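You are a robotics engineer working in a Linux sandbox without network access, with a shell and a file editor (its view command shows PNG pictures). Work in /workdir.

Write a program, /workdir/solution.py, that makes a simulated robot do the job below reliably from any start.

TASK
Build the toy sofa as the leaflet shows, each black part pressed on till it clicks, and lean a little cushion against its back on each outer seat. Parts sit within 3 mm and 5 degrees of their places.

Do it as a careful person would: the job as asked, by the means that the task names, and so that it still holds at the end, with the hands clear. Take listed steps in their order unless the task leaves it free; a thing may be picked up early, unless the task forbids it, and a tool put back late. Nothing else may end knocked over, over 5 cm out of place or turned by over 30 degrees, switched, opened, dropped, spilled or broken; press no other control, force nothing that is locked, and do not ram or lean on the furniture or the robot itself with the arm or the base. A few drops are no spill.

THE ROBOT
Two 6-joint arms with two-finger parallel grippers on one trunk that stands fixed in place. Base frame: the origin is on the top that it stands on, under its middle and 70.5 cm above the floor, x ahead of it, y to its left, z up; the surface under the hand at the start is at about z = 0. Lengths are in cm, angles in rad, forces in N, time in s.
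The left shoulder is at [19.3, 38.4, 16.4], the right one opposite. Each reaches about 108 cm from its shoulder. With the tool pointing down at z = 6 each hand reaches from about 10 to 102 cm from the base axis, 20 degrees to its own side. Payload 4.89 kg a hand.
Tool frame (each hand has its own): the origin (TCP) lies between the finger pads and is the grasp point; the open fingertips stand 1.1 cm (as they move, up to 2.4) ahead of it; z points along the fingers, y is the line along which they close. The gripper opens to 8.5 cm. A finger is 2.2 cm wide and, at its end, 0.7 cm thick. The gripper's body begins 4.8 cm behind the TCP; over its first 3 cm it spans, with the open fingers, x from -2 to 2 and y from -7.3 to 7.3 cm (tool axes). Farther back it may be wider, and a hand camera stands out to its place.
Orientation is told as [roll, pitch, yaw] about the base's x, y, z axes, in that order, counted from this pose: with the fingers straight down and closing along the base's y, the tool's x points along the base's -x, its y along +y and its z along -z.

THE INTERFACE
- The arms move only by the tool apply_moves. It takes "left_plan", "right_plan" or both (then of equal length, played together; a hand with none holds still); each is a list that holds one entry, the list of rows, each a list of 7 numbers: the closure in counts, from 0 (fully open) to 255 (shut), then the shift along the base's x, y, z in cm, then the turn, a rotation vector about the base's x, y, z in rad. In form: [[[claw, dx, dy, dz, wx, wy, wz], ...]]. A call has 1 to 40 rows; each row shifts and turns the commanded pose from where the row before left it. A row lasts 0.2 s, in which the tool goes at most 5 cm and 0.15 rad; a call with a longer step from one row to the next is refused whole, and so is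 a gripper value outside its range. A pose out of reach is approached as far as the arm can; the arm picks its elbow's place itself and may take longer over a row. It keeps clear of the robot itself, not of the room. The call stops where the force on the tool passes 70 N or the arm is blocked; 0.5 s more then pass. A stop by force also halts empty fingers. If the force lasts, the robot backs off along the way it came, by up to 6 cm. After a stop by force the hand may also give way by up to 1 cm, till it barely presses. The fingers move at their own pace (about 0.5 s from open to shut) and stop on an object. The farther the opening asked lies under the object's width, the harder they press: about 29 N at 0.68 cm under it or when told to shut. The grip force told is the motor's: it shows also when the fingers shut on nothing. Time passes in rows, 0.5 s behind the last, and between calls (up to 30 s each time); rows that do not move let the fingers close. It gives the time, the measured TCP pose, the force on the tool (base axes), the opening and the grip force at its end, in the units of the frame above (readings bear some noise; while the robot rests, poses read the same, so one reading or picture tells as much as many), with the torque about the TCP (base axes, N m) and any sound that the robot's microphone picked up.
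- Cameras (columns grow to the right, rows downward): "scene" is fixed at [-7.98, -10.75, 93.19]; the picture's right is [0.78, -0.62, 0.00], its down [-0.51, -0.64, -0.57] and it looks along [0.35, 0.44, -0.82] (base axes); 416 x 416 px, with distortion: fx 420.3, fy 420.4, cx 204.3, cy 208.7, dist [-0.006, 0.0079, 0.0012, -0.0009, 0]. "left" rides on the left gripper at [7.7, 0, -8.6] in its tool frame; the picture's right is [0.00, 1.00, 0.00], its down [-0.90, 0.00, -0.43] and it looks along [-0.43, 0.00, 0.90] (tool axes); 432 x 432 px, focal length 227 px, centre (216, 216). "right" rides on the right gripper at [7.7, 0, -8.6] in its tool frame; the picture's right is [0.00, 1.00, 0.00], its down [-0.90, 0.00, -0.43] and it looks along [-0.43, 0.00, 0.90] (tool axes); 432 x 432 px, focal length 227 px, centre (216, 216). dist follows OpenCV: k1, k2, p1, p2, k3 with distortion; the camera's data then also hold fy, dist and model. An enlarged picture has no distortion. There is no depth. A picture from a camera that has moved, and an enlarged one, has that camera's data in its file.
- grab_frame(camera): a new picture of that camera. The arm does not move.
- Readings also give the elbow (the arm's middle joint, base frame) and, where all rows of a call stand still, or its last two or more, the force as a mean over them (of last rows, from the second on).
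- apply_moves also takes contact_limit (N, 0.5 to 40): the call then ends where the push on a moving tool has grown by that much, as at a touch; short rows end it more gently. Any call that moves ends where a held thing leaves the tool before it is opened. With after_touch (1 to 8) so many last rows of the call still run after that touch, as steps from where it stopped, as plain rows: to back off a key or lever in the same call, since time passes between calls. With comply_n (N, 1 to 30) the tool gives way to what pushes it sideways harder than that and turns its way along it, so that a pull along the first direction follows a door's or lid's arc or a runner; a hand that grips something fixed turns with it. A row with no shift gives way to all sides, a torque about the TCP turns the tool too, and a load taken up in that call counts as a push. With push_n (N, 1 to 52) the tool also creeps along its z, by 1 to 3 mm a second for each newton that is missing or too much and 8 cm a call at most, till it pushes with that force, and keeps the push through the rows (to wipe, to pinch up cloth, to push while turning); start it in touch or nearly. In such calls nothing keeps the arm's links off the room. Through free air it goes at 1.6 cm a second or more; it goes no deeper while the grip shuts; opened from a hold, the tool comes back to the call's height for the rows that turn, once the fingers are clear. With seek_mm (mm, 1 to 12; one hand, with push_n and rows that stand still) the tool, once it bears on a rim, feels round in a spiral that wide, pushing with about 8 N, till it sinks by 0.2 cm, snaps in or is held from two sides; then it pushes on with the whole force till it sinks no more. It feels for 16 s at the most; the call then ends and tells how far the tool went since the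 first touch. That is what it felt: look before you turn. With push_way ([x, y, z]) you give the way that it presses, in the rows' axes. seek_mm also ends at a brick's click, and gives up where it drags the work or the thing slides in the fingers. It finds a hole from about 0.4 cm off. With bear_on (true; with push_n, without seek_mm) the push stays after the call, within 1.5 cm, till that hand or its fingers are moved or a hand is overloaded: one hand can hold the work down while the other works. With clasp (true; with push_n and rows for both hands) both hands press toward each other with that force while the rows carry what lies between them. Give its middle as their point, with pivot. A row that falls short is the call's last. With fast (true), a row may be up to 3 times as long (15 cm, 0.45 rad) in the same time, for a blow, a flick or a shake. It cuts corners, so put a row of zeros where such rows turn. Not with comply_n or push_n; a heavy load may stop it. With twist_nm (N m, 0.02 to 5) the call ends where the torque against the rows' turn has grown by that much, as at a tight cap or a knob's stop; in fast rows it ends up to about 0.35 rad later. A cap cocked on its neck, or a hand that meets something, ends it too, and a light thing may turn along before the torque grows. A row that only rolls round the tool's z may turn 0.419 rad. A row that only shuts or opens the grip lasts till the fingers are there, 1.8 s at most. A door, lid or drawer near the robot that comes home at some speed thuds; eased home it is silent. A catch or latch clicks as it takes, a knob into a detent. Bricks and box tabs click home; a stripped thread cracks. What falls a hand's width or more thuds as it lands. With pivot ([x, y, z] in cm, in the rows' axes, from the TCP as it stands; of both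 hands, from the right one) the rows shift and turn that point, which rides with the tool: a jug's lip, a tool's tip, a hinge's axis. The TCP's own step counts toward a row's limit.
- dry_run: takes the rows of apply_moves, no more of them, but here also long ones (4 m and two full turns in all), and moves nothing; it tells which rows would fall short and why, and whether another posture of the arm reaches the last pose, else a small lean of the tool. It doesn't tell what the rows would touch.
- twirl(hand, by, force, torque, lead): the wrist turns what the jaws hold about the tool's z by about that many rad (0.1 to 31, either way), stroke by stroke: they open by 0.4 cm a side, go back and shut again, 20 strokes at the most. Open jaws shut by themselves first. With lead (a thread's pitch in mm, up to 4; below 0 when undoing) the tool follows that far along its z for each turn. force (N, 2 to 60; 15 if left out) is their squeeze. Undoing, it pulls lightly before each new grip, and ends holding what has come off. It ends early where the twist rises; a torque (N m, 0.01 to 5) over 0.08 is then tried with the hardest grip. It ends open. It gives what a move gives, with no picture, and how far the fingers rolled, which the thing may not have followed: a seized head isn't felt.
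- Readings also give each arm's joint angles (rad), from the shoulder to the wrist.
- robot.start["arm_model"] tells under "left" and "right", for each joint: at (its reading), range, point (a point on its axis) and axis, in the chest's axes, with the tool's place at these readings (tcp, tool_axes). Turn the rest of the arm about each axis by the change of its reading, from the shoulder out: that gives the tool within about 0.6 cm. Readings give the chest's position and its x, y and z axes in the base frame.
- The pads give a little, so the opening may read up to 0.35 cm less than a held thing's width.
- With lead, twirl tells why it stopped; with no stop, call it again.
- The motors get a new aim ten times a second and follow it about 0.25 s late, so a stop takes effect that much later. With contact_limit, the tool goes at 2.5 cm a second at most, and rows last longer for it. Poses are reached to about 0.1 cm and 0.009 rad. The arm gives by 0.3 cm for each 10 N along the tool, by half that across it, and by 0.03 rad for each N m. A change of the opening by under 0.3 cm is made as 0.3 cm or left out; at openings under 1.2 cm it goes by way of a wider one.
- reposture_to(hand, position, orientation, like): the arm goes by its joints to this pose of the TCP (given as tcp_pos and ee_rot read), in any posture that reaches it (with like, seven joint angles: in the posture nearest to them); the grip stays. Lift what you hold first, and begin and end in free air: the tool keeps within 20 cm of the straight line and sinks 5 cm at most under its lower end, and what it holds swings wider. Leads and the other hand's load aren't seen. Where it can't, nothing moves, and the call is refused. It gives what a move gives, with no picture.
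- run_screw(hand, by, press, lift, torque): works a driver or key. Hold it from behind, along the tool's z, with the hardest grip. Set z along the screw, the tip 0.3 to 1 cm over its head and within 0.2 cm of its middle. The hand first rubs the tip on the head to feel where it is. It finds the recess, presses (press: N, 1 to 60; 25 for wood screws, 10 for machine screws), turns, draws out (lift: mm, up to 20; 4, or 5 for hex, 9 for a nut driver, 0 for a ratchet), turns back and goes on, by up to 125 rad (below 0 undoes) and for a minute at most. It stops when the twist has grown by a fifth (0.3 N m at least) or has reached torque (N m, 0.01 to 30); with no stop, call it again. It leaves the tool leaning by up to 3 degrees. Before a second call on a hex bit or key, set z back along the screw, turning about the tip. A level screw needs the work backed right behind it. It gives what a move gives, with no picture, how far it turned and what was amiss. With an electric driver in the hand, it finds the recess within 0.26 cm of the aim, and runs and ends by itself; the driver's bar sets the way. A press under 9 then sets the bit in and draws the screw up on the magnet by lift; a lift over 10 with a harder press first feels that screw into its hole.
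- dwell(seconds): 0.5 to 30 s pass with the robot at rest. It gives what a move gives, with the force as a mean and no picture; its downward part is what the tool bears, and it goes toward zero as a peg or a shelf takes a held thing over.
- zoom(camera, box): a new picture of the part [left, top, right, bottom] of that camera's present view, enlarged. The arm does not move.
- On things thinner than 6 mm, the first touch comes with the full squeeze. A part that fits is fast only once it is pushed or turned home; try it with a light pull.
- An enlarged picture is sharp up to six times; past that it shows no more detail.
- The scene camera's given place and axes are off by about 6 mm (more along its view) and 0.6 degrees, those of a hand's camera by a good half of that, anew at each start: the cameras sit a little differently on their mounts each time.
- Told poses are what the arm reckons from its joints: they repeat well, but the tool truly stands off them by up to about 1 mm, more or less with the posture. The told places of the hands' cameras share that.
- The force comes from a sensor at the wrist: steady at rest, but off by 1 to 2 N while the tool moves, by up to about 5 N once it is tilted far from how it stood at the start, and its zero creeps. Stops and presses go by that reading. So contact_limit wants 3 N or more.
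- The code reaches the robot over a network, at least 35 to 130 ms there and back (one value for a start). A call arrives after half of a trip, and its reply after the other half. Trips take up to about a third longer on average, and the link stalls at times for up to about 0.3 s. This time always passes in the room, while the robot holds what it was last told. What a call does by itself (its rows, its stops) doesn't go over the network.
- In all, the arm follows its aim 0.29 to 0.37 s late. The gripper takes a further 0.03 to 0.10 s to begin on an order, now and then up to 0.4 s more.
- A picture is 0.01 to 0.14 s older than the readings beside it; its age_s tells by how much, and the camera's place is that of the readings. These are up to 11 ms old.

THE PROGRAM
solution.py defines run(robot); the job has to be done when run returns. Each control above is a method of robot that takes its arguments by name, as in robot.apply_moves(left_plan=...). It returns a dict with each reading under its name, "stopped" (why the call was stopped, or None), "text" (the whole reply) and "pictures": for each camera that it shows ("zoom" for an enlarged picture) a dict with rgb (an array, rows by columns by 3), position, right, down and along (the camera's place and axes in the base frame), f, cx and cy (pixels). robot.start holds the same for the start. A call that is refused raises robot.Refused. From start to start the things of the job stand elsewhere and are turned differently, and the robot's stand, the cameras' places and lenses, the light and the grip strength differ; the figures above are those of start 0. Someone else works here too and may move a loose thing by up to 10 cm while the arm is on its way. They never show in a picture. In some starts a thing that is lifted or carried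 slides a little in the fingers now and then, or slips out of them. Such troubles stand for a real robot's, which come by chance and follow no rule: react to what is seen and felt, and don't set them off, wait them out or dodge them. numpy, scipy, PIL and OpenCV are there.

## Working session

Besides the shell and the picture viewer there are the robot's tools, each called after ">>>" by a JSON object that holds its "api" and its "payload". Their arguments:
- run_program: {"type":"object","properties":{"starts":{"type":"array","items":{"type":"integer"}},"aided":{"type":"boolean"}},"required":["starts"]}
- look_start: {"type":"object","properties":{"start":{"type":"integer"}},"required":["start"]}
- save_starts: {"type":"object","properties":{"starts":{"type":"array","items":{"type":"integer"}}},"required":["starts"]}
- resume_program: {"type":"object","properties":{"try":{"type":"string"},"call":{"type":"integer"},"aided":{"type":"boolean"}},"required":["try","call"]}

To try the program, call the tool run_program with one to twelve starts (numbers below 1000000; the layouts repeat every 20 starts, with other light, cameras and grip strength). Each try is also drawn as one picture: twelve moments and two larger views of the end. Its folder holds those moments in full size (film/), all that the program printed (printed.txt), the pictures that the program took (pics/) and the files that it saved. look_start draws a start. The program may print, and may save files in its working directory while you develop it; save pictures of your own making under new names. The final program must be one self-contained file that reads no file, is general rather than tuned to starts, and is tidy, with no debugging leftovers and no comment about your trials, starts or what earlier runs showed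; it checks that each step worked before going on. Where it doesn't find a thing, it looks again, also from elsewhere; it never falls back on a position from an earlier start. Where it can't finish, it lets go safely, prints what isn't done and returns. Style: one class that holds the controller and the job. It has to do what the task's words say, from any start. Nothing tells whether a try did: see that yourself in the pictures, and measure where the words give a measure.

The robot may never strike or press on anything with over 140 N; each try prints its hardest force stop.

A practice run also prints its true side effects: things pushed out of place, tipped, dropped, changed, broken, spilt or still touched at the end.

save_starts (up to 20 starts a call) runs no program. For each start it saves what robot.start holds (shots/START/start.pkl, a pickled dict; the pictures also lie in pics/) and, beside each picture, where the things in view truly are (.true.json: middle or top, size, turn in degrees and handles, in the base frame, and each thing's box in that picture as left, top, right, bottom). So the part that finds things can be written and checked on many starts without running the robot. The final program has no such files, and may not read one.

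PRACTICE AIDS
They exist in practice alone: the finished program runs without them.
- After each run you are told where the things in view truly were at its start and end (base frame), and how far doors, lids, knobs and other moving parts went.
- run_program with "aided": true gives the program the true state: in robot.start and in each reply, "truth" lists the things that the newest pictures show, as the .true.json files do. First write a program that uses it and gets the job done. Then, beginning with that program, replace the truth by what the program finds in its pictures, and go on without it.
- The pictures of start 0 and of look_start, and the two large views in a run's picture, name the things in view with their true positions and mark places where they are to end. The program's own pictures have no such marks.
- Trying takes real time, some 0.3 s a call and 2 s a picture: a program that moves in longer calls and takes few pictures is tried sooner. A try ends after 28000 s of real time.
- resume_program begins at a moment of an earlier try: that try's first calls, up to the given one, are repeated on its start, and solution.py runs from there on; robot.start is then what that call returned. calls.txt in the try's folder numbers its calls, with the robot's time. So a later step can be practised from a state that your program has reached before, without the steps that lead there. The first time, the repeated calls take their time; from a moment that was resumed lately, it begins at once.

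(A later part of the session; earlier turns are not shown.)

```bash
cd /workdir && sed -n 1330,1810p solution.py
```

```text
        odd, others = self.mishaps or part.score < 0.82, self.others(part)
        for side in (0.6, -0.6):
            if odd or not plain and right_way_up(part, views, others)[1] < 0.5:
                view = self.look_with_any(carry(part.pose, CORNERS * (part.kind.half + 2)), 30, side * across)
                views = views + ([view] if view is not None else [])
        if odd and len(views) > 1:
            settle(part, views, others, self.floor_under, all_round=True)
        part.pose = right_way_up(part, views, others)[0]

    def inspect(self, kind, near=None):
        """A loose part of this kind, measured from close by; the one next to a place if that is given."""
        for slant in ((0, 0), (0, 0), (0.2, 0.1), (-0.2, -0.1), (0, 0.2)):
            if len(self.candidates(kind)) < (1 if near is None else self.wanted(kind)):
                self.search(self.frame.pose[:3, 3] if near is None else near, [kind])
            choices = self.candidates(kind)
            if not choices:
                break
            guess = min(choices, key=lambda thing: 0 if near is None else np.linalg.norm(thing.pose[:3, 3] - near))
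            near = guess.pose[:3, 3]
            view = self.look_with_any(carry(guess.pose, CORNERS * (kind.half + 3)), 22 + kind.half.max(), slant)
            self.loose = [thing for thing in self.loose if thing is not guess]
            if view is None:
                continue
            self.take_stock([view], near, np.array([6, 6]))
            for part in self.loose:
                if part.kind is kind and np.linalg.norm(part.pose[:3, 3] - near) < 2:
                    self.mark_zone()
                    self.find_top(part, [view])
                    return part
        raise RuntimeError(f"no loose {kind.name} was found")

    # ------------------------------------------------------------ choosing a grasp

    def strain(self, hand, tools):
        """How awkward each of these poses is for an arm, the more so if it has failed there; inf if out of reach."""
        angles = all_joints(hand, tools)
        costs = np.maximum(np.abs(angles[:, [2, 4]] - (1.7, 1.57)) - 0.6, 0).sum(1)
        costs += 0.03 * np.abs(angles - self.joints(hand)).sum(1) + self.curtain_cost(hand, angles)
        tries = sum(np.abs((tools - tried) * (1, 1, 1, 0.15)).max((1, 2)) < 0.35 for tried in self.tried[hand])
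        return np.where(np.isnan(costs), np.inf, costs + np.maximum(tries - 1, 0))

    def grasp_table(self, part, places):
        """The cost of having a part at each of the places, in each hand, by each grasp."""
        known, boxes = grasps(part.kind.name), self.obstacles(part)
        table = np.full((len(places), len(HANDS), len(known.tools)), np.inf, np.float32)
        for row, place in zip(table, places):
            costs = known.costs / 2 + grasp_costs(part.kind, place, boxes)
            free = np.isfinite(costs)
            for cells, hand in zip(row, HANDS):
                cells[free] = costs[free] + self.strain(hand, place @ known.tools[free])
        return table

    def free_places(self, part):
        """Poses in which a part could be set down, upright or lying, where the trays have the most room."""
        boxes = [box for box in self.obstacles(part) if box[0][2, 3] + box[1][2] > TRAY_FLOOR + 0.2]
        spots = np.vstack([carry(tray.pose, np.c_[grid((-8, -4.5), (9, 5), 1.5), np.zeros(84)]) for tray in self.trays]
                          + [np.zeros((0, 3))]) * (1, 1, 0)
        rotations = [] if part.kind is CUSHION else [np.eye(3)]
        if part.kind is CUSHION or part.kind is not BACK and part.pose[2, 2] < 0.7:
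            rotations += [resting(part.kind, part.kind.half[:2].argmin())[:3, :3]]
            rotations += [spin((np.pi, 0, 0)) @ rotations[-1]]
        filling, places = box_spheres(part.kind.half), []
        for rotation, yaw in itertools.product(rotations, np.arange(12) * np.pi / 6) if len(spots) else ():
            place = flat_pose(0, 0, TRAY_FLOOR + height_of(part.kind, rotation), yaw) @ pose(rotation=rotation)
            gaps = (box_distance(spots[:, None] + carry(place, filling[:, :3]), boxes) - filling[:, 3]).min(1)
            room = np.where(gaps > 1, np.minimum(box_distance(spots + 2 * UP, boxes), 7), 0)
            for _ in range(3):
                if room.max() > 0:
                    places.append(shifted(place, spots[room.argmax()]))
                    room = np.minimum(room, 0.7 * np.linalg.norm(spots - spots[room.argmax()], axis=1))
        return places

    def plans(self, part, targets):
        """Ways to take a part to one of the targets, or to a place where it is taken anew; the best first."""
        known, boxes = grasps(part.kind.name), self.obstacles(part)
        places, stops = [part.pose] + targets, self.free_places(part)
        table = self.grasp_table(part, places)
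        table[1:] *= 1.8

        @functools.cache
        def resting_arm(hand, stop):
            tools = self.parking_places(hand, [part.pose[:3, 3], stop])
            return self.body(hand, joints_for(hand, tools[0]) if tools else None)

        @functools.cache
        def has_room(place, side, grasp):
            tool = places[place] @ known.tools[grasp]
            tools = [tool, backed(tool, 1.5), backed(tool, 3.5), backed(tool, HOVER), shifted(tool, LIFT * UP)]
            other = resting_arm(HANDS[1 - side], tuple(places[place][:3, 3].round()))
            return self.is_clear(HANDS[side], tools, known.widths[grasp] + PLAY, boxes, other=other)

        routed = 0
        for _ in range(400):
            legs, cost = cheapest_legs(table, len(targets))
            if stops and cost > 2 * LEG_COST + 3:
                table, places, stops = np.vstack([table, self.grasp_table(part, stops)]), places + stops, []
                continue
            if not legs or routed == 16:
                return
            ends = [(place, side, grasp) for *both, side, grasp in legs for place in both]
            blocked = next((end for end in ends if not has_room(*end)), None)
            place, side, grasp = blocked or ends[1]
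            table[place, side, known.families == known.families[grasp]] = np.inf
            if blocked:
                continue
            table[0, side, known.families == known.families[grasp]] += 0.3
            routed += 1
            plan = Record(hand=HANDS[side], target=places[place], grasp=known.tools[grasp], width=known.widths[grasp])
            take, leave = part.pose @ plan.grasp, plan.target @ plan.grasp
            ways = self.routes(plan.hand, joints_for(plan.hand, shifted(take, LIFT * UP)), shifted(leave, LIFT * UP),
                               plan.width, boxes, Record(part=part, in_tool=inverse(plan.grasp)),
                               resting_arm(HANDS[1 - side], tuple(plan.target[:3, 3].round())))
            for way in itertools.islice(ways, 1):
                plan.onward = [take, shifted(take, LIFT * UP)] + way + [leave]
                yield plan

    # ------------------------------------------------------------ taking and leaving parts

    def approach(self, part, targets):
        """Brings a hand over a part, with narrower margins if there is no other way; gives the plan."""
        for self.slack in (0.0, SLACK):
            for plan in self.plans(part, targets):
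                self.park(other_hand(plan.hand), [part.pose[:3, 3], plan.target[:3, 3]])
                self.opening[plan.hand] = min(plan.width + 3, FULL_OPENING)
                self.tried[plan.hand] += [part.pose @ plan.grasp, plan.target @ plan.grasp]
                if self.travel(plan.hand, backed(part.pose @ plan.grasp, HOVER), plan.onward):
                    return plan
        self.drag(part)
        raise RuntimeError(f"no way was found to take the {part.kind.name}")

    def touch(self, hand, spot, yaw, onward=(0, 0, 0)):
        """Sets the shut fingers on a spot from which they can go onward; gives the pose they came from, or None."""
        self.opening[hand] = 0.0
        tools = [facing_down(UP, yaw + quarter * np.pi / 2, pitch) for pitch in (0, 0.2, -0.2) for quarter in range(4)]
        tools = [pose(spot - tip_reach(0) * tool[:3, 2], tool[:3, :3]) for tool in tools]
        for tool in sorted(tools, key=lambda tool: apart(tool, self.tool(hand))[1] + 8 * tilt_of(tool)):
            way = [tool] + line(tool, shifted(tool, onward), 1.0)
            if (self.is_clear(hand, [shifted(step, 0.3 * UP) for step in way], 0, self.obstacles())
                    and self.travel(hand, shifted(tool, 3.5 * UP), way)):
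                start = self.tool(hand)
                self.follow(hand, line(start, shifted(start, -4.0 * UP), 0.3), contact_limit=5)
                return start
        return None

    def drag(self, part):
        """Draws a flat part, with the shut fingers on its top, to where there is much more room to take it."""
        middle, height = part.pose[:3, 3], height_of(part.kind, part.pose[:3, :3])
        filling, boxes = box_spheres(part.kind.half, 0.6), self.obstacles(part)

        def is_open(shift):
            way = [shifted(part.pose, share * shift + 0.4 * UP) for share in np.linspace(0.2, 1, 5)]
            return (self.floor_under(middle + shift + 1.8 * unit(shift)) == self.floor_under(middle)
                    and box_gap(moved_spheres(way, filling), boxes).min() > -0.2)

        shifts = [0 * UP] + [shift for by in (2.5, 5) for shift in ring(0, by, 12)[0] if is_open(shift)]
        counts = np.isfinite(self.grasp_table(part, [shifted(part.pose, shift) for shift in shifts])).sum((1, 2))
        shift = shifts[counts.argmax()]
        for hand in HANDS if height < 1.5 and counts.max() > 2 * counts[0] else ():
            self.park(other_hand(hand), [middle])
            start = self.touch(hand, middle + height * UP, np.arctan2(shift[1], shift[0]), shift)
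            if start is not None:
                tool = self.tool(hand)
                self.follow(hand, line(tool, shifted(tool, shift), 0.3), push_n=3, push_way=[0, 0, -1])
                self.move(hand, shifted(start, shift), step=1.0)
                part.pose = shifted(part.pose, shift)
                return

    def grip(self, hand, part, grasp, width):
        """With the hand over a part: measures it once more, goes round it and shuts the fingers."""
        view = self.picture(hand, carry(part.pose, CORNERS * (part.kind.half + 1.5)))
        result = fit(part, [view], (0.3, 0.3, 0.05, 0.01, 0.01, 0.05), self.others(part), reach=0.5)
        if result.share < 0.5:
            raise RuntimeError(f"the {part.kind.name} is no longer where it was")
        goal = result.pose @ grasp
        self.opening[hand] = min(width + PLAY, FULL_OPENING)
        self.move(hand, backed(goal, 4.0), rest=2)
        stopped = self.follow(hand, line(self.tool(hand), goal, 0.5), rest=1, contact_limit=7)
        if stopped and apart(self.tool(hand), goal)[0] > 0.35:
            raise RuntimeError(f"the fingers touched something before they were round the {part.kind.name}")
        self.set_opening(hand, max(width - 1.0, 0))
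        if not -0.55 < self.width(hand) - width < 0.3:
            raise RuntimeError(f"the fingers did not close on the {part.kind.name} as planned")
        in_tool = inverse(self.tool(hand)) @ result.pose
        self.held = Record(part=part, hand=hand, width=self.width(hand), origin=result.pose, gripped=in_tool,
                           in_tool=in_tool)
        self.loose = [thing for thing in self.loose if thing is not part]

    def take(self, part, targets):
        """Picks a part up for one of the targets or for a place on the way; gives the plan."""
        plan = self.approach(part, targets)
        self.grip(plan.hand, part, plan.grasp, plan.width)
        self.lift()
        return plan

    def stand_up(self, part):
        """Stands a lying back up in a tray: one hand lifts it by its edges, and the other one takes it by its faces."""
        self.take(part, [part.pose])
        giver, taker, boxes = self.held.hand, other_hand(self.held.hand), self.obstacles()
        in_tool, width = self.held.in_tool, 2 * BACK.half[1]
        away = np.sign(inverse(in_tool)[0, 3])
        grasp = facing_down((-away * BACK_ASIDE, 0, BACK.half[2] - 1.2), np.pi * (away < 0))
        places = np.array([place for place in self.free_places(part)
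                           if self.is_clear(taker, [place @ grasp], width + PLAY, boxes, other=MAST)])
        if not len(places):
            raise RuntimeError("there is no room to stand the back up")
        place = places[self.strain(taker, places @ grasp).argmin()]
        meetings = np.array([flat_pose(x, y, 24, yaw) @ pose(rotation=spin((lean, 0, 0))) for x, y, yaw, lean in
                             itertools.product((26, 34), (-10, 0, 10), np.arange(12) * np.pi / 6, (0.8, -0.8))])
        gives, takes = meetings @ inverse(in_tool), meetings @ grasp
        costs = self.strain(giver, gives) + self.strain(taker, takes) + np.where(tilt_of(gives) < STEEPEST, 0, np.inf)
        self.park(taker, meetings[:, :3, 3])
        if not any(self.is_clear(taker, [takes[k], backed(takes[k], HOVER)], width + 3, boxes,
                                 other=self.body(giver, joints_for(giver, gives[k]))) and self.travel(giver, gives[k])
                   for k in np.argsort(costs)[:min(30, np.isfinite(costs).sum())]):
            raise RuntimeError("the hands find no place to meet")
        self.measure_hold()
        self.opening[taker] = width + 3
        if not self.travel(taker, backed(part.pose @ grasp, HOVER), [part.pose @ grasp]):
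            raise RuntimeError("the second hand does not get to the back")
        self.grip(taker, part, grasp, width)
        self.held.origin = place
        self.set_opening(giver, FULL_OPENING)
        self.move(giver, backed(self.tool(giver), HOVER))
        self.park(giver, [part.pose[:3, 3], place[:3, 3]])
        self.set_down(place)
        return place[:3, 3]

    def check_hold(self):
        if self.width(self.held.hand) < self.held.width - 0.6:
            raise RuntimeError(f"the {self.held.part.kind.name} slipped out of the fingers")

    def roomy_place(self):
        """Where the held part, turned as it was taken, can go into a tray with room round it to topple."""
        held, turn = self.held, self.held.origin[:3, :3]
        places = [pose((*place[:2, 3], TRAY_FLOOR + height_of(held.part.kind, turn)), turn)
                  for place in self.free_places(held.part)]
        places.sort(key=lambda place: apart(place, held.origin)[0])
        return next((place for place in places if self.is_clear(
            held.hand, [place @ inverse(held.in_tool)], held.width + PLAY, self.obstacles())), held.origin)

    def measure_hold(self, least=0.0):
        """Measures in a picture how the part sits between the fingers, since it may have slid.

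        A cushion can also turn there; it is given up if less than the share `least` of its edges fit.
        """
        held = self.held
        tool, others, soft = self.tool(held.hand), self.others(held.part), held.part.kind is CUSHION
        view = self.picture(held.hand, carry(held.part.pose, CORNERS * (held.part.kind.half + 1)))
        self.check_hold()
        held.part.pose = tool @ held.gripped
        down = unit(tool[2, 1] * tool[:3, 1] - UP)
        axes = np.stack([np.cross(tool[:3, 1], down), tool[:3, 1], down], 1)
        firm = fit(held.part, [view], (0.12, 0.08, 0.2, 0.01, 0.012, 0.01), others, 0.35, axes)
        if soft:
            slid = fit(held.part, [view], (0.3, 0.15, 0.7, 0.1, 0.06, 0.03), others, 0.8, axes, rounds=3)
        else:
            slid = fit(held.part, [view], (0.2, 0.08, 0.7, 0.01, 0.025, 0.01), others, 1.0, axes)
        if slid.share > max(firm.share + 0.15, 0.7):
            held.in_tool = held.gripped = inverse(tool) @ slid.pose
        elif firm.share > 0.5:
            held.in_tool = inverse(tool) @ firm.pose
        held.part.pose = tool @ held.in_tool
        if soft and firm.count > 20 and max(firm.share, slid.share) < least - 0.1 * self.mishaps:
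            held.origin = self.roomy_place()
            raise RuntimeError("the cushion has turned in the fingers")

    def height_over(self, target):
        return (self.held.part.pose - target)[2, 3]

    def lift(self):
        self.move(self.held.hand, shifted(self.tool(self.held.hand), LIFT * UP), step=1.0)
        self.check_hold()

    def lower(self, target, limit=5.0, beyond=0.3):
        """Lowers the held part to its target till it touches; gives how far above the target it is then."""
        hand, goal = self.held.hand, target @ inverse(self.held.in_tool)
        self.move(hand, shifted(goal, 1.8 * UP), rest=2)
        self.follow(hand, line(self.tool(hand), shifted(goal, -beyond * UP), 0.2), rest=1, contact_limit=limit)
        self.check_hold()
        return self.height_over(target)

    def let_go(self):
        """Opens the fingers a little and draws them back."""
        held, self.held = self.held, None
        self.set_opening(held.hand, held.width + PLAY)
        self.move(held.hand, backed(self.tool(held.hand), HOVER - 1), step=1.0)

    def carry_over(self, target):
        """Carries the held part to a little above its target; the last stretch leads straight down if it can."""
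        hand, goal = self.held.hand, shifted(target @ inverse(self.held.in_tool), LIFT * UP)
        if apart(self.tool(hand), goal)[0] > 3:
            self.travel(hand, shifted(goal, 3 * UP), [goal])
        if not self.travel(hand, goal):
            raise RuntimeError(f"no way was found to carry the {self.held.part.kind.name}")
        self.check_hold()

    def set_down(self, target):
        """Sets the held part down in a tray or on the table."""
        part = self.held.part
        self.carry_over(target)
        self.measure_hold()
        if self.lower(target, 4.0, 0.8) > 0.9:
            raise RuntimeError(f"the {part.kind.name} touched something above the place where it was to be set down")
        self.let_go()
        part.pose = target
        self.loose.append(part)

    def bring(self, seat):
        """Brings the held part over its seat on the frame, measuring both on the way; gives its target."""
        hand = self.held.hand
        self.measure_frame(hand, like=self.frame.pose @ seat @ inverse(self.held.in_tool))
        self.measure_hold(least=0.3)
        for _ in range(3):
            self.carry_over(self.frame.pose @ seat)
            self.measure_hold(least=0.6)
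            before = self.frame.pose
            if self.check_frame(self.picture(hand, self.frame_corners())) is False:
                self.measure_frame(hand)
            elif apart(self.frame.pose @ seat, before @ seat)[0] < 0.6:
                return self.frame.pose @ seat
        raise RuntimeError("the frame does not hold still")

    def press(self, hand, part, seat):
        """Presses on a part with the shut fingers till it clicks."""
        target = self.frame.pose @ seat
        for x in part.kind.press_at:
            start = self.touch(hand, carry(target, (x, 0, part.kind.half[2])), yaw_of(target))
            if start is None:
                continue
            for force in (15, 25, 35, 45, 52):
                if "snap" not in self.heard:
                    self.follow(hand, [], rest=5, push_n=force, push_way=[0, 0, -1])
            self.move(hand, start, step=1.0)
            if "snap" in self.heard:
                return True
        return False

    def push_on(self, seat):
        """Sets the held black part on its pegs and presses it home."""
        part, hand = self.held.part, self.held.hand
        target = self.bring(seat)
        outward = unit((target - self.frame.pose @ pose((*SEAT_PEGS[1], 0)))[:3, 3] * (1, 1, 0))
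        if part.kind in (ARM, BACK):    # these come down close beside the parts that are on already
            self.move(hand, shifted(self.tool(hand), 0.6 * outward))
        self.heard = ""
        if 0.5 < self.lower(target, 8.0) < 2.0:
            self.follow(hand, [], rest=4, push_n=15, push_way=[0, 0, -1], seek_mm=5)
        if "snap" not in self.heard and self.height_over(target) < 0.7:
            self.follow(hand, [], rest=4, push_n=18, push_way=[0, 0, -1])
        if "snap" not in self.heard and not -1.0 < self.height_over(target) < 0.3:
            raise RuntimeError(f"the {part.kind.name} does not go onto its pegs")
        self.let_go()
        self.frame.riders.append((part, seat))
        clicked = False
        try:
            clicked = "snap" in self.heard or self.press(hand, part, seat)
        finally:
            if not clicked:
                self.loose.append(self.frame.riders.pop()[0])
        if not clicked:
            raise RuntimeError(f"the {part.kind.name} did not click")

    def lean_on(self, seat, way):
        """Stands the held cushion against the back, in the given way, from which it settles into its seat."""
        part, hand = self.held.part, self.held.hand
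        for _ in range(3):
            if self.lower(self.bring(way), 3.0) < 0.6:
                self.let_go()
                self.frame.riders.append((part, seat))
                return self.check_cushions(hand)
            self.lift()
        raise RuntimeError("the cushion does not come down onto its seat")

    def check_cushions(self, hand):
        """Looks whether the cushions lean in their places; one that does not counts as loose again."""
        self.measure_frame(hand)
        view = self.look(hand, self.frame_corners(), 24, -0.5 * self.frame.pose[:2, 1])
        view = self.picture(hand, self.frame_corners()) if view is None else view
        for rider, seat in [entry for entry in self.frame.riders if entry[0].kind is CUSHION]:
            rider.pose = self.frame.pose @ seat
            others = [body for body in bodies_of([self.frame]) if body[0] is not CUSHION]
            result = fit(rider, [view], (0.4, 0.3, 0.1, 0.1, 0.1, 0.1), others, reach=0.7)
            shift, turn = apart(result.pose, rider.pose)
            if result.share < 0.55 or shift > 0.5 or turn > 0.2:
                self.frame.riders = [entry for entry in self.frame.riders if entry[0] is not rider]
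                self.loose.append(rider)

    # ------------------------------------------------------------ the job

    def withdraw(self, hand):
        """Draws an empty hand back from whatever it is close to."""
        if self.now[hand + "_finger_force"] > 5 and self.width(hand) > 0.5:
            self.set_opening(hand, self.width(hand) + PLAY)
        if self.tool(hand)[2, 3] < 14 or apart(*map(self.tool, HANDS))[0] < 16:
            self.follow(hand, line(self.tool(hand), backed(self.tool(hand), 4.0), 1.0), rest=1, contact_limit=20)

    def free_hands(self):
        """After a mishap: puts a held part back and draws the hands back; gives where that part should be."""
        held = self.held
        if held:
            self.withdraw(other_hand(held.hand))
            try:
                self.check_hold()
                self.lift()
                self.set_down(held.origin)
            except (RuntimeError, self.robot.Refused):
                tool = self.tool(held.hand)
                if self.held and self.width(held.hand) > held.width - 0.6:
                    self.follow(held.hand, line(tool, shifted(tool, -tool[2, 3] * UP), 0.5), contact_limit=4)
                self.held = None
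        for hand in HANDS:
            self.withdraw(hand)
        return held.part.pose[:3, 3] if held else None

    def get_bearings(self):
        """Finds the frame, the trays and the loose parts, and measures the cameras' mounts on the way."""
        if self.frame and self.frame.riders:
            view = self.look_with_any(carry(self.frame.pose, CORNERS * (20, 17, 1)), 42)
            if view is not None:
                self.place_frame([view], 12)
            self.measure_frame(HANDS[int(self.frame.pose[1, 3] > 15)])
        else:
            self.find_frame()
        for hand in HANDS:
            if not self.mount[hand].any():
                self.calibrate(hand)
        self.survey()

    def open_steps(self):
        taken = [seat for _, seat in self.frame.riders] if self.frame else []
        return [step for step in STEPS if not any(seat is other for seat in step.seats for other in taken)]

    def do_step(self, step, near):
        """Takes a part to its seat, or to a tray if it has to be turned first; gives its place if it stays loose."""
        self.slack = 0.0
        part = self.inspect(step.kind, near)
        if part.kind is BACK and part.pose[2, 2] < 0.6:
            return self.stand_up(part)
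        ways = step.seats + step.askew
        targets = [self.frame.pose @ way for way in ways]
        plan = self.take(part, targets)
        for seat, way, target in zip(itertools.cycle(step.seats), ways, targets):
            if target is plan.target:
                return self.lean_on(seat, way) if step.kind is CUSHION else self.push_on(seat)
        self.set_down(plan.target)
        return plan.target[:3, 3]

    def work(self):
        """Goes through the steps in their order; after mishaps it takes its bearings anew."""
        near, lost, tries = None, True, collections.Counter()
        while self.open_steps():
            step = self.open_steps()[0]
            if step.name not in tries:
                self.tried = {hand: [] for hand in HANDS}
            tries[step.name] += 1
            if tries[step.name] > 10:
                return
            try:
                if lost:
                    self.get_bearings()
                    lost = False
                near, self.mishaps = self.do_step(step, near), 0
            except Exception as mishap:
                print(f"Trying the {step.name} anew: {mishap}.")
                near, self.mishaps = self.free_hands(), self.mishaps + 1
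                lost = lost or tries[step.name] % 3 == 0

    def build(self):
        for hand in HANDS:
            tool = self.tool(hand)
            self.follow(hand, line(tool, shifted(tool, (-3, 0, max(38 - tool[2, 3], 0)))), rest=1)
        self.work()
        undone = ", ".join(step.name for step in self.open_steps())
        print(f"Not done: {undone}." if undone else "The sofa is built.")
        for hand in HANDS if self.frame else ():
            with contextlib.suppress(RuntimeError):
                self.park(hand, self.frame_corners())


def run(robot):
    SofaBuilder(robot).build()
```

>>> {"api": "run_program", "payload": {"starts": [102,103,104,105,106,108,109,110,111,132,137,160], "aided": false}}

```text
start 102: the program ran to its end; ended at 665 s after 383 calls; force stops 0; side effects: none; picture: runs/045_start102/film.png
truly, at the start (base frame, cm): toy sofa frame middle [29.5, 2.4, 1.8], turned 168.0 degrees; toy cushion middle [42.5, -18.5, 2.8], turned -90.0 degrees; toy cushion middle [42.5, -25.9, 2.8], turned -90.0 degrees; toy sofa seat middle [19.1, -21.0, 1.5], turned 29.0 degrees; toy sofa seat middle [27.9, -18.5, 1.5], turned -176.0 degrees; toy sofa seat middle [35.8, -23.6, 1.5], turned -92.0 degrees; toy sofa arm middle [20.7, 40.5, 1.6], turned -112.0 degrees; toy sofa arm middle [20.0, 20.9, 1.6], turned -99.0 degrees; toy sofa back middle [28.4, 29.1, 4.2], turned -98.0 degrees; toy head roll middle [22.9, 28.2, 1.7], turned -39.0 degrees; toy sofa leaflet middle [59.2, -6.7, 13.3], turned -91.0 degrees; green and orange spiky ball middle [52.9, 31.9, 5.9], turned 11.0 degrees; pink and blue spiky ball middle [48.5, 41.9, 5.9], turned 13.0 degrees; teal fish ball middle [42.8, 33.4, 5.2], turned -90.0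 degrees; grey plush raccoon middle [66.9, 27.6, 9.0]; red plush dog middle [66.7, 45.6, 10.3]
truly, at the end (base frame, cm): toy sofa frame middle [30.0, 2.2, 1.8], turned 168.0 degrees; toy cushion middle [24.0, 2.0, 6.7], turned 168.0 degrees; toy cushion middle [35.3, -0.3, 6.7], turned 168.0 degrees; toy sofa seat middle [35.8, 1.6, 3.4], turned -12.0 degrees; toy sofa seat middle [30.1, 2.8, 3.4], turned 78.0 degrees; toy sofa seat middle [24.4, 4.0, 3.4], turned -12.0 degrees; toy sofa arm middle [20.5, 5.4, 4.7], turned -12.0 degrees; toy sofa arm middle [40.0, 1.3, 4.7], turned 169.0 degrees; toy sofa back middle [29.3, -1.2, 6.1], turned -12.0 degrees; toy head roll middle [29.3, -1.2, 10.2], turned -12.0 degrees
The sofa is built.

start 103: the program ran to its end; ended at 668 s after 386 calls; force stops 0; side effects: none; picture: runs/045_start103/film.png
truly, at the start (base frame, cm): toy sofa frame middle [30.8, -0.3, 1.8], turned -90.0 degrees; toy cushion middle [43.4, -18.0, 2.8], turned -91.0 degrees; toy cushion middle [43.3, -25.4, 2.8], turned -91.0 degrees; toy sofa seat middle [20.6, -24.9, 1.5], turned 91.0 degrees; toy sofa seat middle [27.9, -20.1, 1.5], turned -90.0 degrees; toy sofa seat middle [37.3, -24.9, 1.5], turned -80.0 degrees; toy sofa arm middle [16.0, 9.9, 1.1], turned 178.0 degrees; toy sofa arm middle [4.7, 12.5, 1.1], turned -126.0 degrees; toy sofa back middle [29.1, 31.0, 4.2], turned -93.0 degrees; toy head roll middle [21.4, 26.6, 1.7], turned 178.0 degrees; green and orange spiky ball middle [52.9, 31.9, 5.9], turned 11.0 degrees; grey plush raccoon middle [66.9, 27.6, 9.0]; teal fish ball middle [42.8, 33.4, 5.2], turned -90.0 degrees; pink and blue spiky ball middle [48.5, 41.9, 5.9], turned 13.0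 degrees; clear scalloped dish middle [48.1, 35.8, 1.5], turned -90.0 degrees; toy sofa leaflet middle [61.5, -6.2, 13.3], turned -88.0 degrees
truly, at the end (base frame, cm): toy sofa frame middle [30.8, -0.4, 1.8], turned -90.0 degrees; toy cushion middle [32.2, 5.3, 6.7], turned -90.0 degrees; toy cushion middle [32.3, -6.2, 6.7], turned -90.0 degrees; toy sofa seat middle [30.2, -0.4, 3.4], turned 91.0 degrees; toy sofa seat middle [30.3, -6.2, 3.4], turned -90.0 degrees; toy sofa seat middle [30.2, 5.4, 3.4], turned 1.0 degrees; toy sofa arm middle [29.7, 9.5, 4.7], turned 90.0 degrees; toy sofa arm middle [29.8, -10.4, 4.7], turned -89.0 degrees; toy sofa back middle [34.3, -0.4, 6.1], turned 90.0 degrees; toy head roll middle [34.3, -0.4, 10.2], turned 90.0 degrees
truly, parts that move: left birch drawer slides from 0 (shut) to 304 (open) mm: 0 at the start, 0 to 0 on the way, 0 at the end; top grey drawer slides from 0 (shut) to 296 (open) mm: 0 at the start, 0 to 0 on the way, 0 at the end; middle grey drawer slides from 0 (shut) to 296 (open) mm: 0 at the start, 0 to 0 on the way, 0 at the end
The sofa is built.

start 104: the program ran to its end; ended at 569 s after 353 calls; force stops 0; side effects: none; picture: runs/045_start104/film.png
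truly, at the start (base frame, cm): toy sofa frame middle [37.0, -1.6, 1.8], turned -151.0 degrees; toy cushion middle [47.1, -17.4, 2.8], turned -89.0 degrees; toy cushion middle [47.2, -24.8, 2.8], turned -89.0 degrees; toy sofa seat middle [23.1, -22.8, 1.5], turned -85.0 degrees; toy sofa seat middle [31.8, -19.9, 1.5], turned -88.0 degrees; toy sofa seat middle [40.5, -22.6, 1.5], turned -91.0 degrees; toy sofa arm middle [22.3, 29.5, 1.6], turned 178.0 degrees; toy sofa arm middle [26.7, 16.9, 2.8], turned -87.0 degrees; toy sofa back middle [33.2, 27.1, 4.2], turned -77.0 degrees; toy head roll middle [27.9, 24.1, 1.7], turned -5.0 degrees; grey plush raccoon middle [71.9, 27.6, 9.0]; toy sofa leaflet middle [65.2, -7.8, 13.3], turned -90.0 degrees; red plush dog middle [71.7, 45.6, 10.3]; green and orange spiky ball middle [57.9, 31.9, 5.9], turned 11.0 degrees; pink and blue spiky ball middle [53.5, 41.9, 5.9], turned 13.0 degrees; teal fish ball middle [47.8, 33.4, 5.2], turned -90.0 degrees
truly, at the end (base frame, cm): toy sofa frame middle [37.0, -1.6, 1.8], turned -151.0 degrees; toy cushion middle [32.7, -5.6, 6.7], turned -151.0 degrees; toy cushion middle [42.7, 0.0, 6.7], turned -151.0 degrees; toy sofa seat middle [36.7, -1.0, 3.4], turned -61.0 degrees; toy sofa seat middle [41.8, 1.8, 3.4], turned -61.0 degrees; toy sofa seat middle [31.6, -3.9, 3.4], turned 29.0 degrees; toy sofa arm middle [45.1, 4.2, 4.7], turned 29.0 degrees; toy sofa arm middle [27.8, -5.4, 4.7], turned -151.0 degrees; toy sofa back middle [38.7, -4.6, 6.1], turned -151.0 degrees; toy head roll middle [38.7, -4.6, 10.2], turned 29.0 degrees
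truly, parts that move: top grey drawer slides from 0 (shut) to 296 (open) mm: 0 at the start, 0 to 0 on the way, 0 at the end
The sofa is built.

start 105: the program ran to its end; ended at 575 s after 343 calls; force stops 0; side effects: none; picture: runs/045_start105/film.png
truly, at the start (base frame, cm): toy sofa frame middle [31.8, 6.9, 1.8], turned -102.0 degrees; toy cushion middle [47.5, -13.5, 2.8], turned -90.0 degrees; toy cushion middle [47.5, -20.9, 2.8], turned -90.0 degrees; toy sofa seat middle [23.4, -18.6, 1.5], turned -86.0 degrees; toy sofa seat middle [32.1, -15.8, 1.5], turned -89.0 degrees; toy sofa seat middle [40.8, -18.6, 1.5], turned -92.0 degrees; toy sofa arm middle [24.8, 44.1, 1.6], turned 104.0 degrees; toy sofa arm middle [16.8, 15.4, 1.1], turned 77.0 degrees; toy sofa back middle [34.7, 34.5, 4.2], turned -88.0 degrees; toy head roll middle [27.6, 37.2, 1.7], turned -16.0 degrees; toy sofa leaflet middle [65.4, -3.4, 13.3], turned -86.0 degrees; pink and blue spiky ball middle [53.6, 46.9, 5.9], turned 13.0 degrees; green and orange spiky ball middle [57.9, 36.9, 5.9], turned 11.0 degrees; teal fish ball middle [47.8, 38.4, 5.2], turned -90.0 degrees; red plush dog middle [71.7, 50.6, 10.3]; clear scalloped dish middle [53.1, 40.8, 1.5], turned -90.0 degrees
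truly, at the end (base frame, cm): toy sofa frame middle [31.5, 7.0, 1.8], turned -102.0 degrees; toy cushion middle [34.1, 12.4, 6.7], turned -102.0 degrees; toy cushion middle [31.6, 1.0, 6.7], turned -102.0 degrees; toy sofa seat middle [30.9, 7.1, 3.4], turned -12.0 degrees; toy sofa seat middle [32.1, 12.8, 3.4], turned -102.0 degrees; toy sofa seat middle [29.6, 1.5, 3.4], turned 78.0 degrees; toy sofa arm middle [32.5, 17.0, 4.7], turned 77.0 degrees; toy sofa arm middle [28.3, -2.5, 4.7], turned 78.0 degrees; toy sofa back middle [34.9, 6.3, 6.1], turned -102.0 degrees; toy head roll middle [34.9, 6.3, 10.2], turned -102.0 degrees
The sofa is built.

start 106: the program ran to its end; ended at 611 s after 362 calls; force stops 0; side effects: none; picture: runs/045_start106/film.png
truly, at the start (base frame, cm): toy sofa frame middle [36.8, 2.7, 1.8], turned -35.0 degrees; toy cushion middle [47.5, -18.5, 2.8], turned -90.0 degrees; toy cushion middle [47.5, -25.9, 2.8], turned -90.0 degrees; toy sofa seat middle [23.8, -24.6, 1.5], turned -96.0 degrees; toy sofa seat middle [32.8, -18.8, 1.5], turned -11.0 degrees; toy sofa seat middle [40.8, -23.6, 1.5], turned -92.0 degrees; toy sofa arm middle [25.5, 37.5, 2.8], turned -80.0 degrees; toy sofa back middle [34.5, 29.3, 4.2], turned -88.0 degrees; red plush dog middle [71.7, 45.6, 10.3]; grey plush raccoon middle [71.9, 27.6, 9.0]; green and orange spiky ball middle [57.9, 31.9, 5.9], turned 11.0 degrees; pink and blue spiky ball middle [53.5, 41.9, 5.9], turned 13.0 degrees; teal fish ball middle [47.8, 33.4, 5.2], turned -90.0 degrees; toy sofa leaflet middle [62.4, -8.5, 13.3], turned -90.0 degrees; clear scalloped dish middle [53.1, 35.8, 1.5], turned -90.0 degrees; yellow stacking ring middle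 [50.0, -37.5, 6.1], turned -90.0 degrees
truly, at the end (base frame, cm): toy sofa frame middle [36.7, 2.9, 1.8], turned -35.0 degrees; toy cushion middle [42.2, 0.8, 6.7], turned -35.0 degrees; toy cushion middle [32.8, 7.4, 6.7], turned -35.0 degrees; toy sofa seat middle [36.3, 2.4, 3.4], turned 145.0 degrees; toy sofa seat middle [31.6, 5.7, 3.4], turned -35.0 degrees; toy sofa seat middle [41.1, -1.0, 3.4], turned -35.0 degrees; toy sofa arm middle [44.2, -3.8, 4.7], turned -36.0 degrees; toy sofa arm middle [27.9, 7.7, 4.7], turned 145.0 degrees; toy sofa back middle [38.7, 5.7, 6.1], turned -35.0 degrees; toy head roll middle [38.7, 5.7, 10.2], turned -36.0 degrees
truly, parts that move: left birch drawer slides from 0 (shut) to 304 (open) mm: 0 at the start, 0 to 0 on the way, 0 at the end; top grey drawer slides from 0 (shut) to 296 (open) mm: 0 at the start, 0 to 0 on the way, 0 at the end
Trying the middle seat anew: the seat is no longer where it was.
The sofa is built.

start 108: the program ran to its end; ended at 645 s after 374 calls; force stops 0; side effects: none; picture: runs/045_start108/film.png
truly, at the start (base frame, cm): toy sofa frame middle [27.4, 0.4, 1.8], turned -162.0 degrees; toy cushion middle [42.5, -18.5, 2.8], turned -90.0 degrees; toy cushion middle [42.5, -25.9, 2.8], turned -90.0 degrees; toy sofa seat middle [18.4, -23.6, 1.5], turned -86.0 degrees; toy sofa seat middle [27.1, -20.8, 1.5], turned -89.0 degrees; toy sofa seat middle [35.8, -23.6, 1.5], turned -92.0 degrees; toy sofa arm middle [24.9, 38.4, 1.6], turned 157.0 degrees; toy sofa back middle [30.5, 29.5, 4.2], turned -87.0 degrees; toy head roll middle [21.5, 29.1, 1.7], turned -73.0 degrees; toy sofa leaflet middle [60.8, -7.2, 13.3], turned -91.0 degrees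; green and orange spiky ball middle [52.9, 31.9, 5.9], turned 11.0 degrees; grey plush raccoon middle [66.9, 27.6, 9.0]; teal fish ball middle [42.8, 33.4, 5.2], turned -90.0 degrees; yellow stacking ring middle [45.0, -37.5, 6.1], turned -90.0 degrees; pink and blue spiky ball middle [48.5, 41.9, 5.9], turned 13.0 degrees; orange stacking ring middle [45.0, -37.5, 4.3], turned -90.0 degrees
truly, at the end (base frame, cm): toy sofa frame middle [27.5, 0.3, 1.8], turned -163.0 degrees; toy cushion middle [22.4, -2.7, 6.7], turned -163.0 degrees; toy cushion middle [33.4, 0.7, 6.7], turned -163.0 degrees; toy sofa seat middle [27.3, 0.9, 3.4], turned -72.0 degrees; toy sofa seat middle [21.8, -0.8, 3.4], turned 107.0 degrees; toy sofa seat middle [32.8, 2.6, 3.4], turned -162.0 degrees; toy sofa arm middle [36.6, 4.3, 4.7], turned -162.0 degrees; toy sofa arm middle [17.6, -1.6, 4.7], turned 17.0 degrees; toy sofa back middle [28.5, -3.0, 6.1], turned -163.0 degrees; toy head roll middle [28.5, -3.0, 10.2], turned 18.0 degrees
Trying the left seat anew: the left hand was stopped: stopped in row 5 (left hand): the held thing left the tool; the commanded pose is now the measured one.
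The sofa is built.

start 109: the program ran to its end; ended at 619 s after 365 calls; force stops 0; side effects: none; picture: runs/045_start109/film.png
truly, at the start (base frame, cm): toy sofa frame middle [31.9, 5.8, 1.8], turned 88.0 degrees; toy cushion middle [47.0, -11.5, 2.8], turned -87.0 degrees; toy cushion middle [47.4, -18.9, 2.8], turned -87.0 degrees; toy sofa seat middle [23.6, -20.6, 1.5], turned 179.0 degrees; toy sofa seat middle [31.7, -14.7, 1.5], turned -86.0 degrees; toy sofa seat middle [40.6, -17.0, 1.5], turned -89.0 degrees; toy sofa arm middle [22.1, 42.0, 1.6], turned 32.0 degrees; toy sofa arm middle [25.1, 26.0, 1.6], turned -95.0 degrees; toy sofa back middle [34.0, 34.4, 4.2], turned -82.0 degrees; toy head roll middle [25.1, 33.1, 1.7], turned -68.0 degrees; teal fish ball middle [47.8, 38.4, 5.2], turned -90.0 degrees; green and orange spiky ball middle [57.9, 36.9, 5.9], turned 11.0 degrees; pink and blue spiky ball middle [53.5, 46.9, 5.9], turned 13.0 degrees; clear scalloped dish middle [53.1, 40.8, 1.5], turned -90.0 degrees; grey plush raccoon middle [71.9, 32.6, 9.0]; toy sofa leaflet middle [64.9, -1.3, 13.3], turned -87.0 degrees
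truly, at the end (base frame, cm): toy sofa frame middle [31.9, 6.0, 1.8], turned 88.0 degrees; toy cushion middle [30.6, 11.7, 6.7], turned 88.0 degrees; toy cushion middle [30.3, 0.3, 6.7], turned 88.0 degrees; toy sofa seat middle [32.5, 6.0, 3.4], turned 178.0 degrees; toy sofa seat middle [32.3, 0.2, 3.4], turned -92.0 degrees; toy sofa seat middle [32.7, 11.8, 3.4], turned 88.0 degrees; toy sofa arm middle [32.6, -4.0, 4.7], turned -92.0 degrees; toy sofa arm middle [33.3, 15.9, 4.7], turned -92.0 degrees; toy sofa back middle [28.4, 6.1, 6.1], turned -92.0 degrees; toy head roll middle [28.4, 6.1, 10.2], turned -92.0 degrees
truly, parts that move: left birch drawer slides from 0 (shut) to 304 (open) mm: 0 at the start, 0 to 0 on the way, 0 at the end; top grey drawer slides from 0 (shut) to 296 (open) mm: 0 at the start, 0 to 0 on the way, 0 at the end
The sofa is built.

start 110: the program ran to its end; ended at 561 s after 338 calls; force stops 0; side effects: none; picture: runs/045_start110/film.png
truly, at the start (base frame, cm): toy sofa frame middle [26.4, 3.0, 1.8], turned -169.0 degrees; toy cushion middle [42.3, -16.9, 2.8], turned -95.0 degrees; toy cushion middle [41.6, -24.2, 2.8], turned -95.0 degrees; toy sofa seat middle [17.8, -19.7, 1.5], turned -91.0 degrees; toy sofa seat middle [26.8, -17.7, 1.5], turned -94.0 degrees; toy sofa seat middle [35.2, -21.3, 1.5], turned -97.0 degrees; toy sofa arm middle [20.5, 19.7, 1.6], turned 32.0 degrees; toy sofa arm middle [12.5, 25.8, 2.3], turned 175.0 degrees; toy sofa back middle [28.0, 27.5, 4.2], turned -90.0 degrees; toy head roll middle [19.0, 27.5, 1.7], turned -76.0 degrees; green and orange spiky ball middle [52.9, 31.9, 5.9], turned 11.0 degrees; grey plush raccoon middle [66.9,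 27.6, 9.0]; toy sofa leaflet middle [58.4, -8.1, 13.3], turned -92.0 degrees; teal fish ball middle [42.8, 33.4, 5.2], turned -90.0 degrees; pink and blue spiky ball middle [48.5, 41.9, 5.9], turned 13.0 degrees; clear scalloped dish middle [48.1, 35.8, 1.5], turned -90.0 degrees
truly, at the end (base frame, cm): toy sofa frame middle [26.4, 2.9, 1.8], turned -169.0 degrees; toy cushion middle [21.1, 0.4, 6.7], turned -169.0 degrees; toy cushion middle [32.4, 2.5, 6.7], turned -169.0 degrees; toy sofa seat middle [26.3, 3.5, 3.4], turned -79.0 degrees; toy sofa seat middle [20.6, 2.4, 3.4], turned 11.0 degrees; toy sofa seat middle [32.0, 4.6, 3.4], turned 11.0 degrees; toy sofa arm middle [16.4, 2.1, 4.7], turned 11.0 degrees; toy sofa arm middle [36.0, 5.8, 4.7], turned 11.0 degrees; toy sofa back middle [27.0, -0.6, 6.1], turned -169.0 degrees; toy head roll middle [27.0, -0.6, 10.2], turned 11.0 degrees
The sofa is built.

start 111: the program ran to its end; ended at 607 s after 363 calls; force stops 0; side effects: none; picture: runs/045_start111/film.png
truly, at the start (base frame, cm): toy sofa frame middle [35.4, 2.6, 1.8], turned -14.0 degrees; toy cushion middle [48.1, -13.5, 2.8], turned -94.0 degrees; toy cushion middle [47.6, -20.8, 2.8], turned -94.0 degrees; toy sofa seat middle [24.0, -19.0, 1.5], turned -162.0 degrees; toy sofa seat middle [32.5, -14.7, 1.5], turned -93.0 degrees; toy sofa seat middle [41.1, -19.5, 1.5], turned -156.0 degrees; toy sofa arm middle [28.0, 43.7, 1.6], turned 140.0 degrees; toy sofa arm middle [26.7, 15.0, 1.1], turned -86.0 degrees; toy sofa back middle [33.1, 36.1, 4.2], turned -96.0 degrees; toy head roll middle [25.7, 36.4, 1.7], turned -3.0 degrees; teal fish ball middle [47.8, 38.4, 5.2], turned -90.0 degrees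; green and orange spiky ball middle [57.9, 36.9, 5.9], turned 11.0 degrees; pink and blue spiky ball middle [53.6, 46.9, 5.9], turned 13.0 degrees; clear scalloped dish middle [53.1, 40.8, 1.5], turned -90.0 degrees; toy sofa leaflet middle [64.0, -1.2, 13.3], turned -89.0 degrees; tray of sofa arms middle [28.1, 36.6, 0.7], turned -96.0 degrees
truly, at the end (base frame, cm): toy sofa frame middle [35.2, 2.5, 1.8], turned -14.0 degrees; toy cushion middle [41.1, 2.5, 6.7], turned -14.0 degrees; toy cushion middle [30.0, 5.3, 6.7], turned -14.0 degrees; toy sofa seat middle [35.1, 2.0, 3.4], turned 76.0 degrees; toy sofa seat middle [40.7, 0.6, 3.4], turned -104.0 degrees; toy sofa seat middle [29.4, 3.4, 3.4], turned -14.0 degrees; toy sofa arm middle [44.6, -0.9, 4.7], turned 166.0 degrees; toy sofa arm middle [25.3, 3.9, 4.7], turned 166.0 degrees; toy sofa back middle [36.1, 5.9, 6.1], turned -14.0 degrees; toy head roll middle [36.1, 5.9, 10.2], turned -14.0 degrees
The sofa is built.

start 132: the program ran to its end; ended at 631 s after 382 calls; force stops 0; side effects: none; picture: runs/045_start132/film.png
truly, at the start (base frame, cm): toy sofa frame middle [35.7, 26.4, 1.8], turned -9.0 degrees; toy cushion middle [47.0, 7.2, 2.8], turned -90.0 degrees; toy cushion middle [47.0, -0.2, 2.8], turned -90.0 degrees; toy sofa seat middle [22.9, 2.1, 1.5], turned -86.0 degrees; toy sofa seat middle [31.6, 4.9, 1.5], turned -89.0 degrees; toy sofa seat middle [40.3, 2.1, 1.5], turned -92.0 degrees; toy sofa arm middle [23.2, 68.8, 1.1], turned -93.0 degrees; toy sofa back middle [33.0, 51.9, 4.2], turned -87.0 degrees; toy head roll middle [25.2, 55.0, 1.7], turned 95.0 degrees; yellow stacking ring middle [50.0, -12.5, 6.1], turned -90.0 degrees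; toy sofa leaflet middle [65.3, 16.2, 13.3], turned -92.0 degrees; orange stacking ring middle [50.0, -12.5, 4.3], turned -90.0 degrees; tray of sofa seats middle [34.5, 3.5, 0.8], turned -90.0 degrees; red stacking ring middle [50.0, -12.5, 2.5], turned -90.0 degrees; ring stacker middle [50.0, -12.5, 7.2], turned -90.0 degrees; green stacking ring middle [36.5, -11.5, 0.9], turned -90.0 degrees
truly, at the end (base frame, cm): toy sofa frame middle [35.3, 26.0, 1.8], turned -10.0 degrees; toy cushion middle [41.2, 26.4, 6.7], turned -10.0 degrees; toy cushion middle [29.8, 28.4, 6.7], turned -10.0 degrees; toy sofa seat middle [35.2, 25.4, 3.4], turned -100.0 degrees; toy sofa seat middle [29.5, 26.4, 3.4], turned -100.0 degrees; toy sofa seat middle [40.9, 24.4, 3.4], turned -10.0 degrees; toy sofa arm middle [44.9, 23.1, 4.7], turned 170.0 degrees; toy sofa arm middle [25.3, 26.6, 4.7], turned -10.0 degrees; toy sofa back middle [35.9, 29.4, 6.1], turned 170.0 degrees; toy head roll middle [35.9, 29.4, 10.2], turned -10.0 degrees
truly, parts that move: shape sorter lid turns from 0 (shut) to 115 (open) degrees: -0 at the start, -0 to -0 on the way, -0 at the end; left birch drawer slides from 0 (shut) to 304 (open) mm: 0 at the start, 0 to 0 on the way, 0 at the end; top grey drawer slides from 0 (shut) to 296 (open) mm: 0 at the start, 0 to 0 on the way, 0 at the end; middle grey drawer slides from 0 (shut) to 296 (open) mm: 0 at the start, 0 to 0 on the way, 0 at the end
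The sofa is built.

start 137: the program ran to its end; ended at 577 s after 354 calls; force stops 0; side effects: none; picture: runs/045_start137/film.png
truly, at the start (base frame, cm): toy sofa frame middle [24.8, 39.9, 1.8], turned -73.0 degrees; toy cushion middle [42.5, 21.5, 2.8], turned -90.0 degrees; toy cushion middle [42.5, 14.1, 2.8], turned -90.0 degrees; toy sofa seat middle [18.4, 16.4, 1.5], turned -86.0 degrees; toy sofa seat middle [27.1, 19.2, 1.5], turned -89.0 degrees; toy sofa seat middle [35.8, 16.4, 1.5], turned -92.0 degrees; toy sofa arm middle [11.9, 79.4, 2.3], turned -165.0 degrees; toy sofa arm middle [21.3, 76.8, 1.6], turned -124.0 degrees; toy sofa back middle [28.3, 70.7, 4.2], turned -87.0 degrees; toy head roll middle [23.0, 69.2, 1.7], turned -13.0 degrees; yellow stacking ring middle [45.0, 2.5, 6.1], turned -90.0 degrees; orange stacking ring middle [45.0, 2.5, 4.3], turned -90.0 degrees; shape sorter lid middle [41.3, -16.5, 8.9], turned to -0.0 degrees (shut 0.0, open 115.0); red stacking ring middle [45.0, 2.5, 2.5], turned -90.0 degrees; ring stacker middle [45.0, 2.5, 7.2], turned -90.0 degrees; green stacking ring middle [31.5, 3.5, 0.9], turned -90.0 degrees
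truly, at the end (base frame, cm): toy sofa frame middle [24.9, 39.7, 1.8], turned -73.0 degrees; toy cushion middle [28.0, 34.6, 6.7], turned -73.0 degrees; toy cushion middle [24.6, 45.5, 6.7], turned -73.0 degrees; toy sofa seat middle [24.3, 39.5, 3.4], turned -163.0 degrees; toy sofa seat middle [26.0, 34.0, 3.4], turned -163.0 degrees; toy sofa seat middle [22.7, 45.1, 3.4], turned -164.0 degrees; toy sofa arm middle [21.0, 48.9, 4.7], turned 107.0 degrees; toy sofa arm middle [26.7, 29.9, 4.7], turned -73.0 degrees; toy sofa back middle [28.3, 40.7, 6.1], turned 107.0 degrees; toy head roll middle [28.3, 40.7, 10.2], turned -73.0 degrees
truly, parts that move: shape sorter lid turns from 0 (shut) to 115 (open) degrees: -0 at the start, -0 to -0 on the way, -0 at the end; left birch drawer slides from 0 (shut) to 304 (open) mm: 0 at the start, 0 to 0 on the way, 0 at the end; top grey drawer slides from 0 (shut) to 296 (open) mm: 0 at the start, 0 to 0 on the way, 0 at the end
The sofa is built.

start 160: the program ran to its end; ended at 708 s after 420 calls; force stops 0; side effects: none; picture: runs/045_start160/film.png
truly, at the start (base frame, cm): toy sofa frame middle [30.6, 30.7, 1.8], turned -156.0 degrees; toy cushion middle [47.5, 16.5, 2.8], turned -90.0 degrees; toy cushion middle [47.5, 9.1, 2.8], turned -90.0 degrees; toy sofa seat middle [23.4, 11.4, 1.5], turned -86.0 degrees; toy sofa seat middle [32.1, 14.2, 1.5], turned -89.0 degrees; toy sofa seat middle [40.8, 11.4, 1.5], turned -92.0 degrees; toy sofa arm middle [22.6, 44.7, 1.1], turned -132.0 degrees; toy sofa back middle [33.0, 62.5, 4.2], turned -90.0 degrees; toy head roll middle [23.7, 57.6, 1.7], turned 127.0 degrees; yellow stacking ring middle [50.0, -2.5, 6.1],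 turned -90.0 degrees; orange stacking ring middle [50.0, -2.5, 4.3], turned -90.0 degrees; red stacking ring middle [50.0, -2.5, 2.5], turned -90.0 degrees; ring stacker middle [50.0, -2.5, 7.2], turned -90.0 degrees; green stacking ring middle [36.5, -1.5, 0.9], turned -90.0 degrees; tray of sofa seats middle [35.0, 12.8, 0.8], turned -90.0 degrees; shape sorter lid middle [46.3, -21.5, 8.9], turned to -0.0 degrees (shut 0.0, open 115.0)
truly, at the end (base frame, cm): toy sofa frame middle [30.8, 30.3, 1.8], turned -158.0 degrees; toy cushion middle [26.0, 26.9, 6.7], turned -158.0 degrees; toy cushion middle [36.6, 31.2, 6.7], turned -158.0 degrees; toy sofa seat middle [30.6, 30.9, 3.4], turned 112.0 degrees; toy sofa seat middle [36.0, 33.1, 3.4], turned -68.0 degrees; toy sofa seat middle [25.2, 28.7, 3.4], turned 21.0 degrees; toy sofa arm middle [39.6, 35.1, 4.7], turned -158.0 degrees; toy sofa arm middle [21.1, 27.7, 4.7], turned 22.0 degrees; toy sofa back middle [32.1, 27.1, 6.1], turned -158.0 degrees; toy head roll middle [32.1, 27.1, 10.2], turned -159.0 degrees
truly, parts that move: shape sorter lid turns from 0 (shut) to 115 (open) degrees: -0 at the start, -0 to -0 on the way, -0 at the end
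The sofa is built.
```

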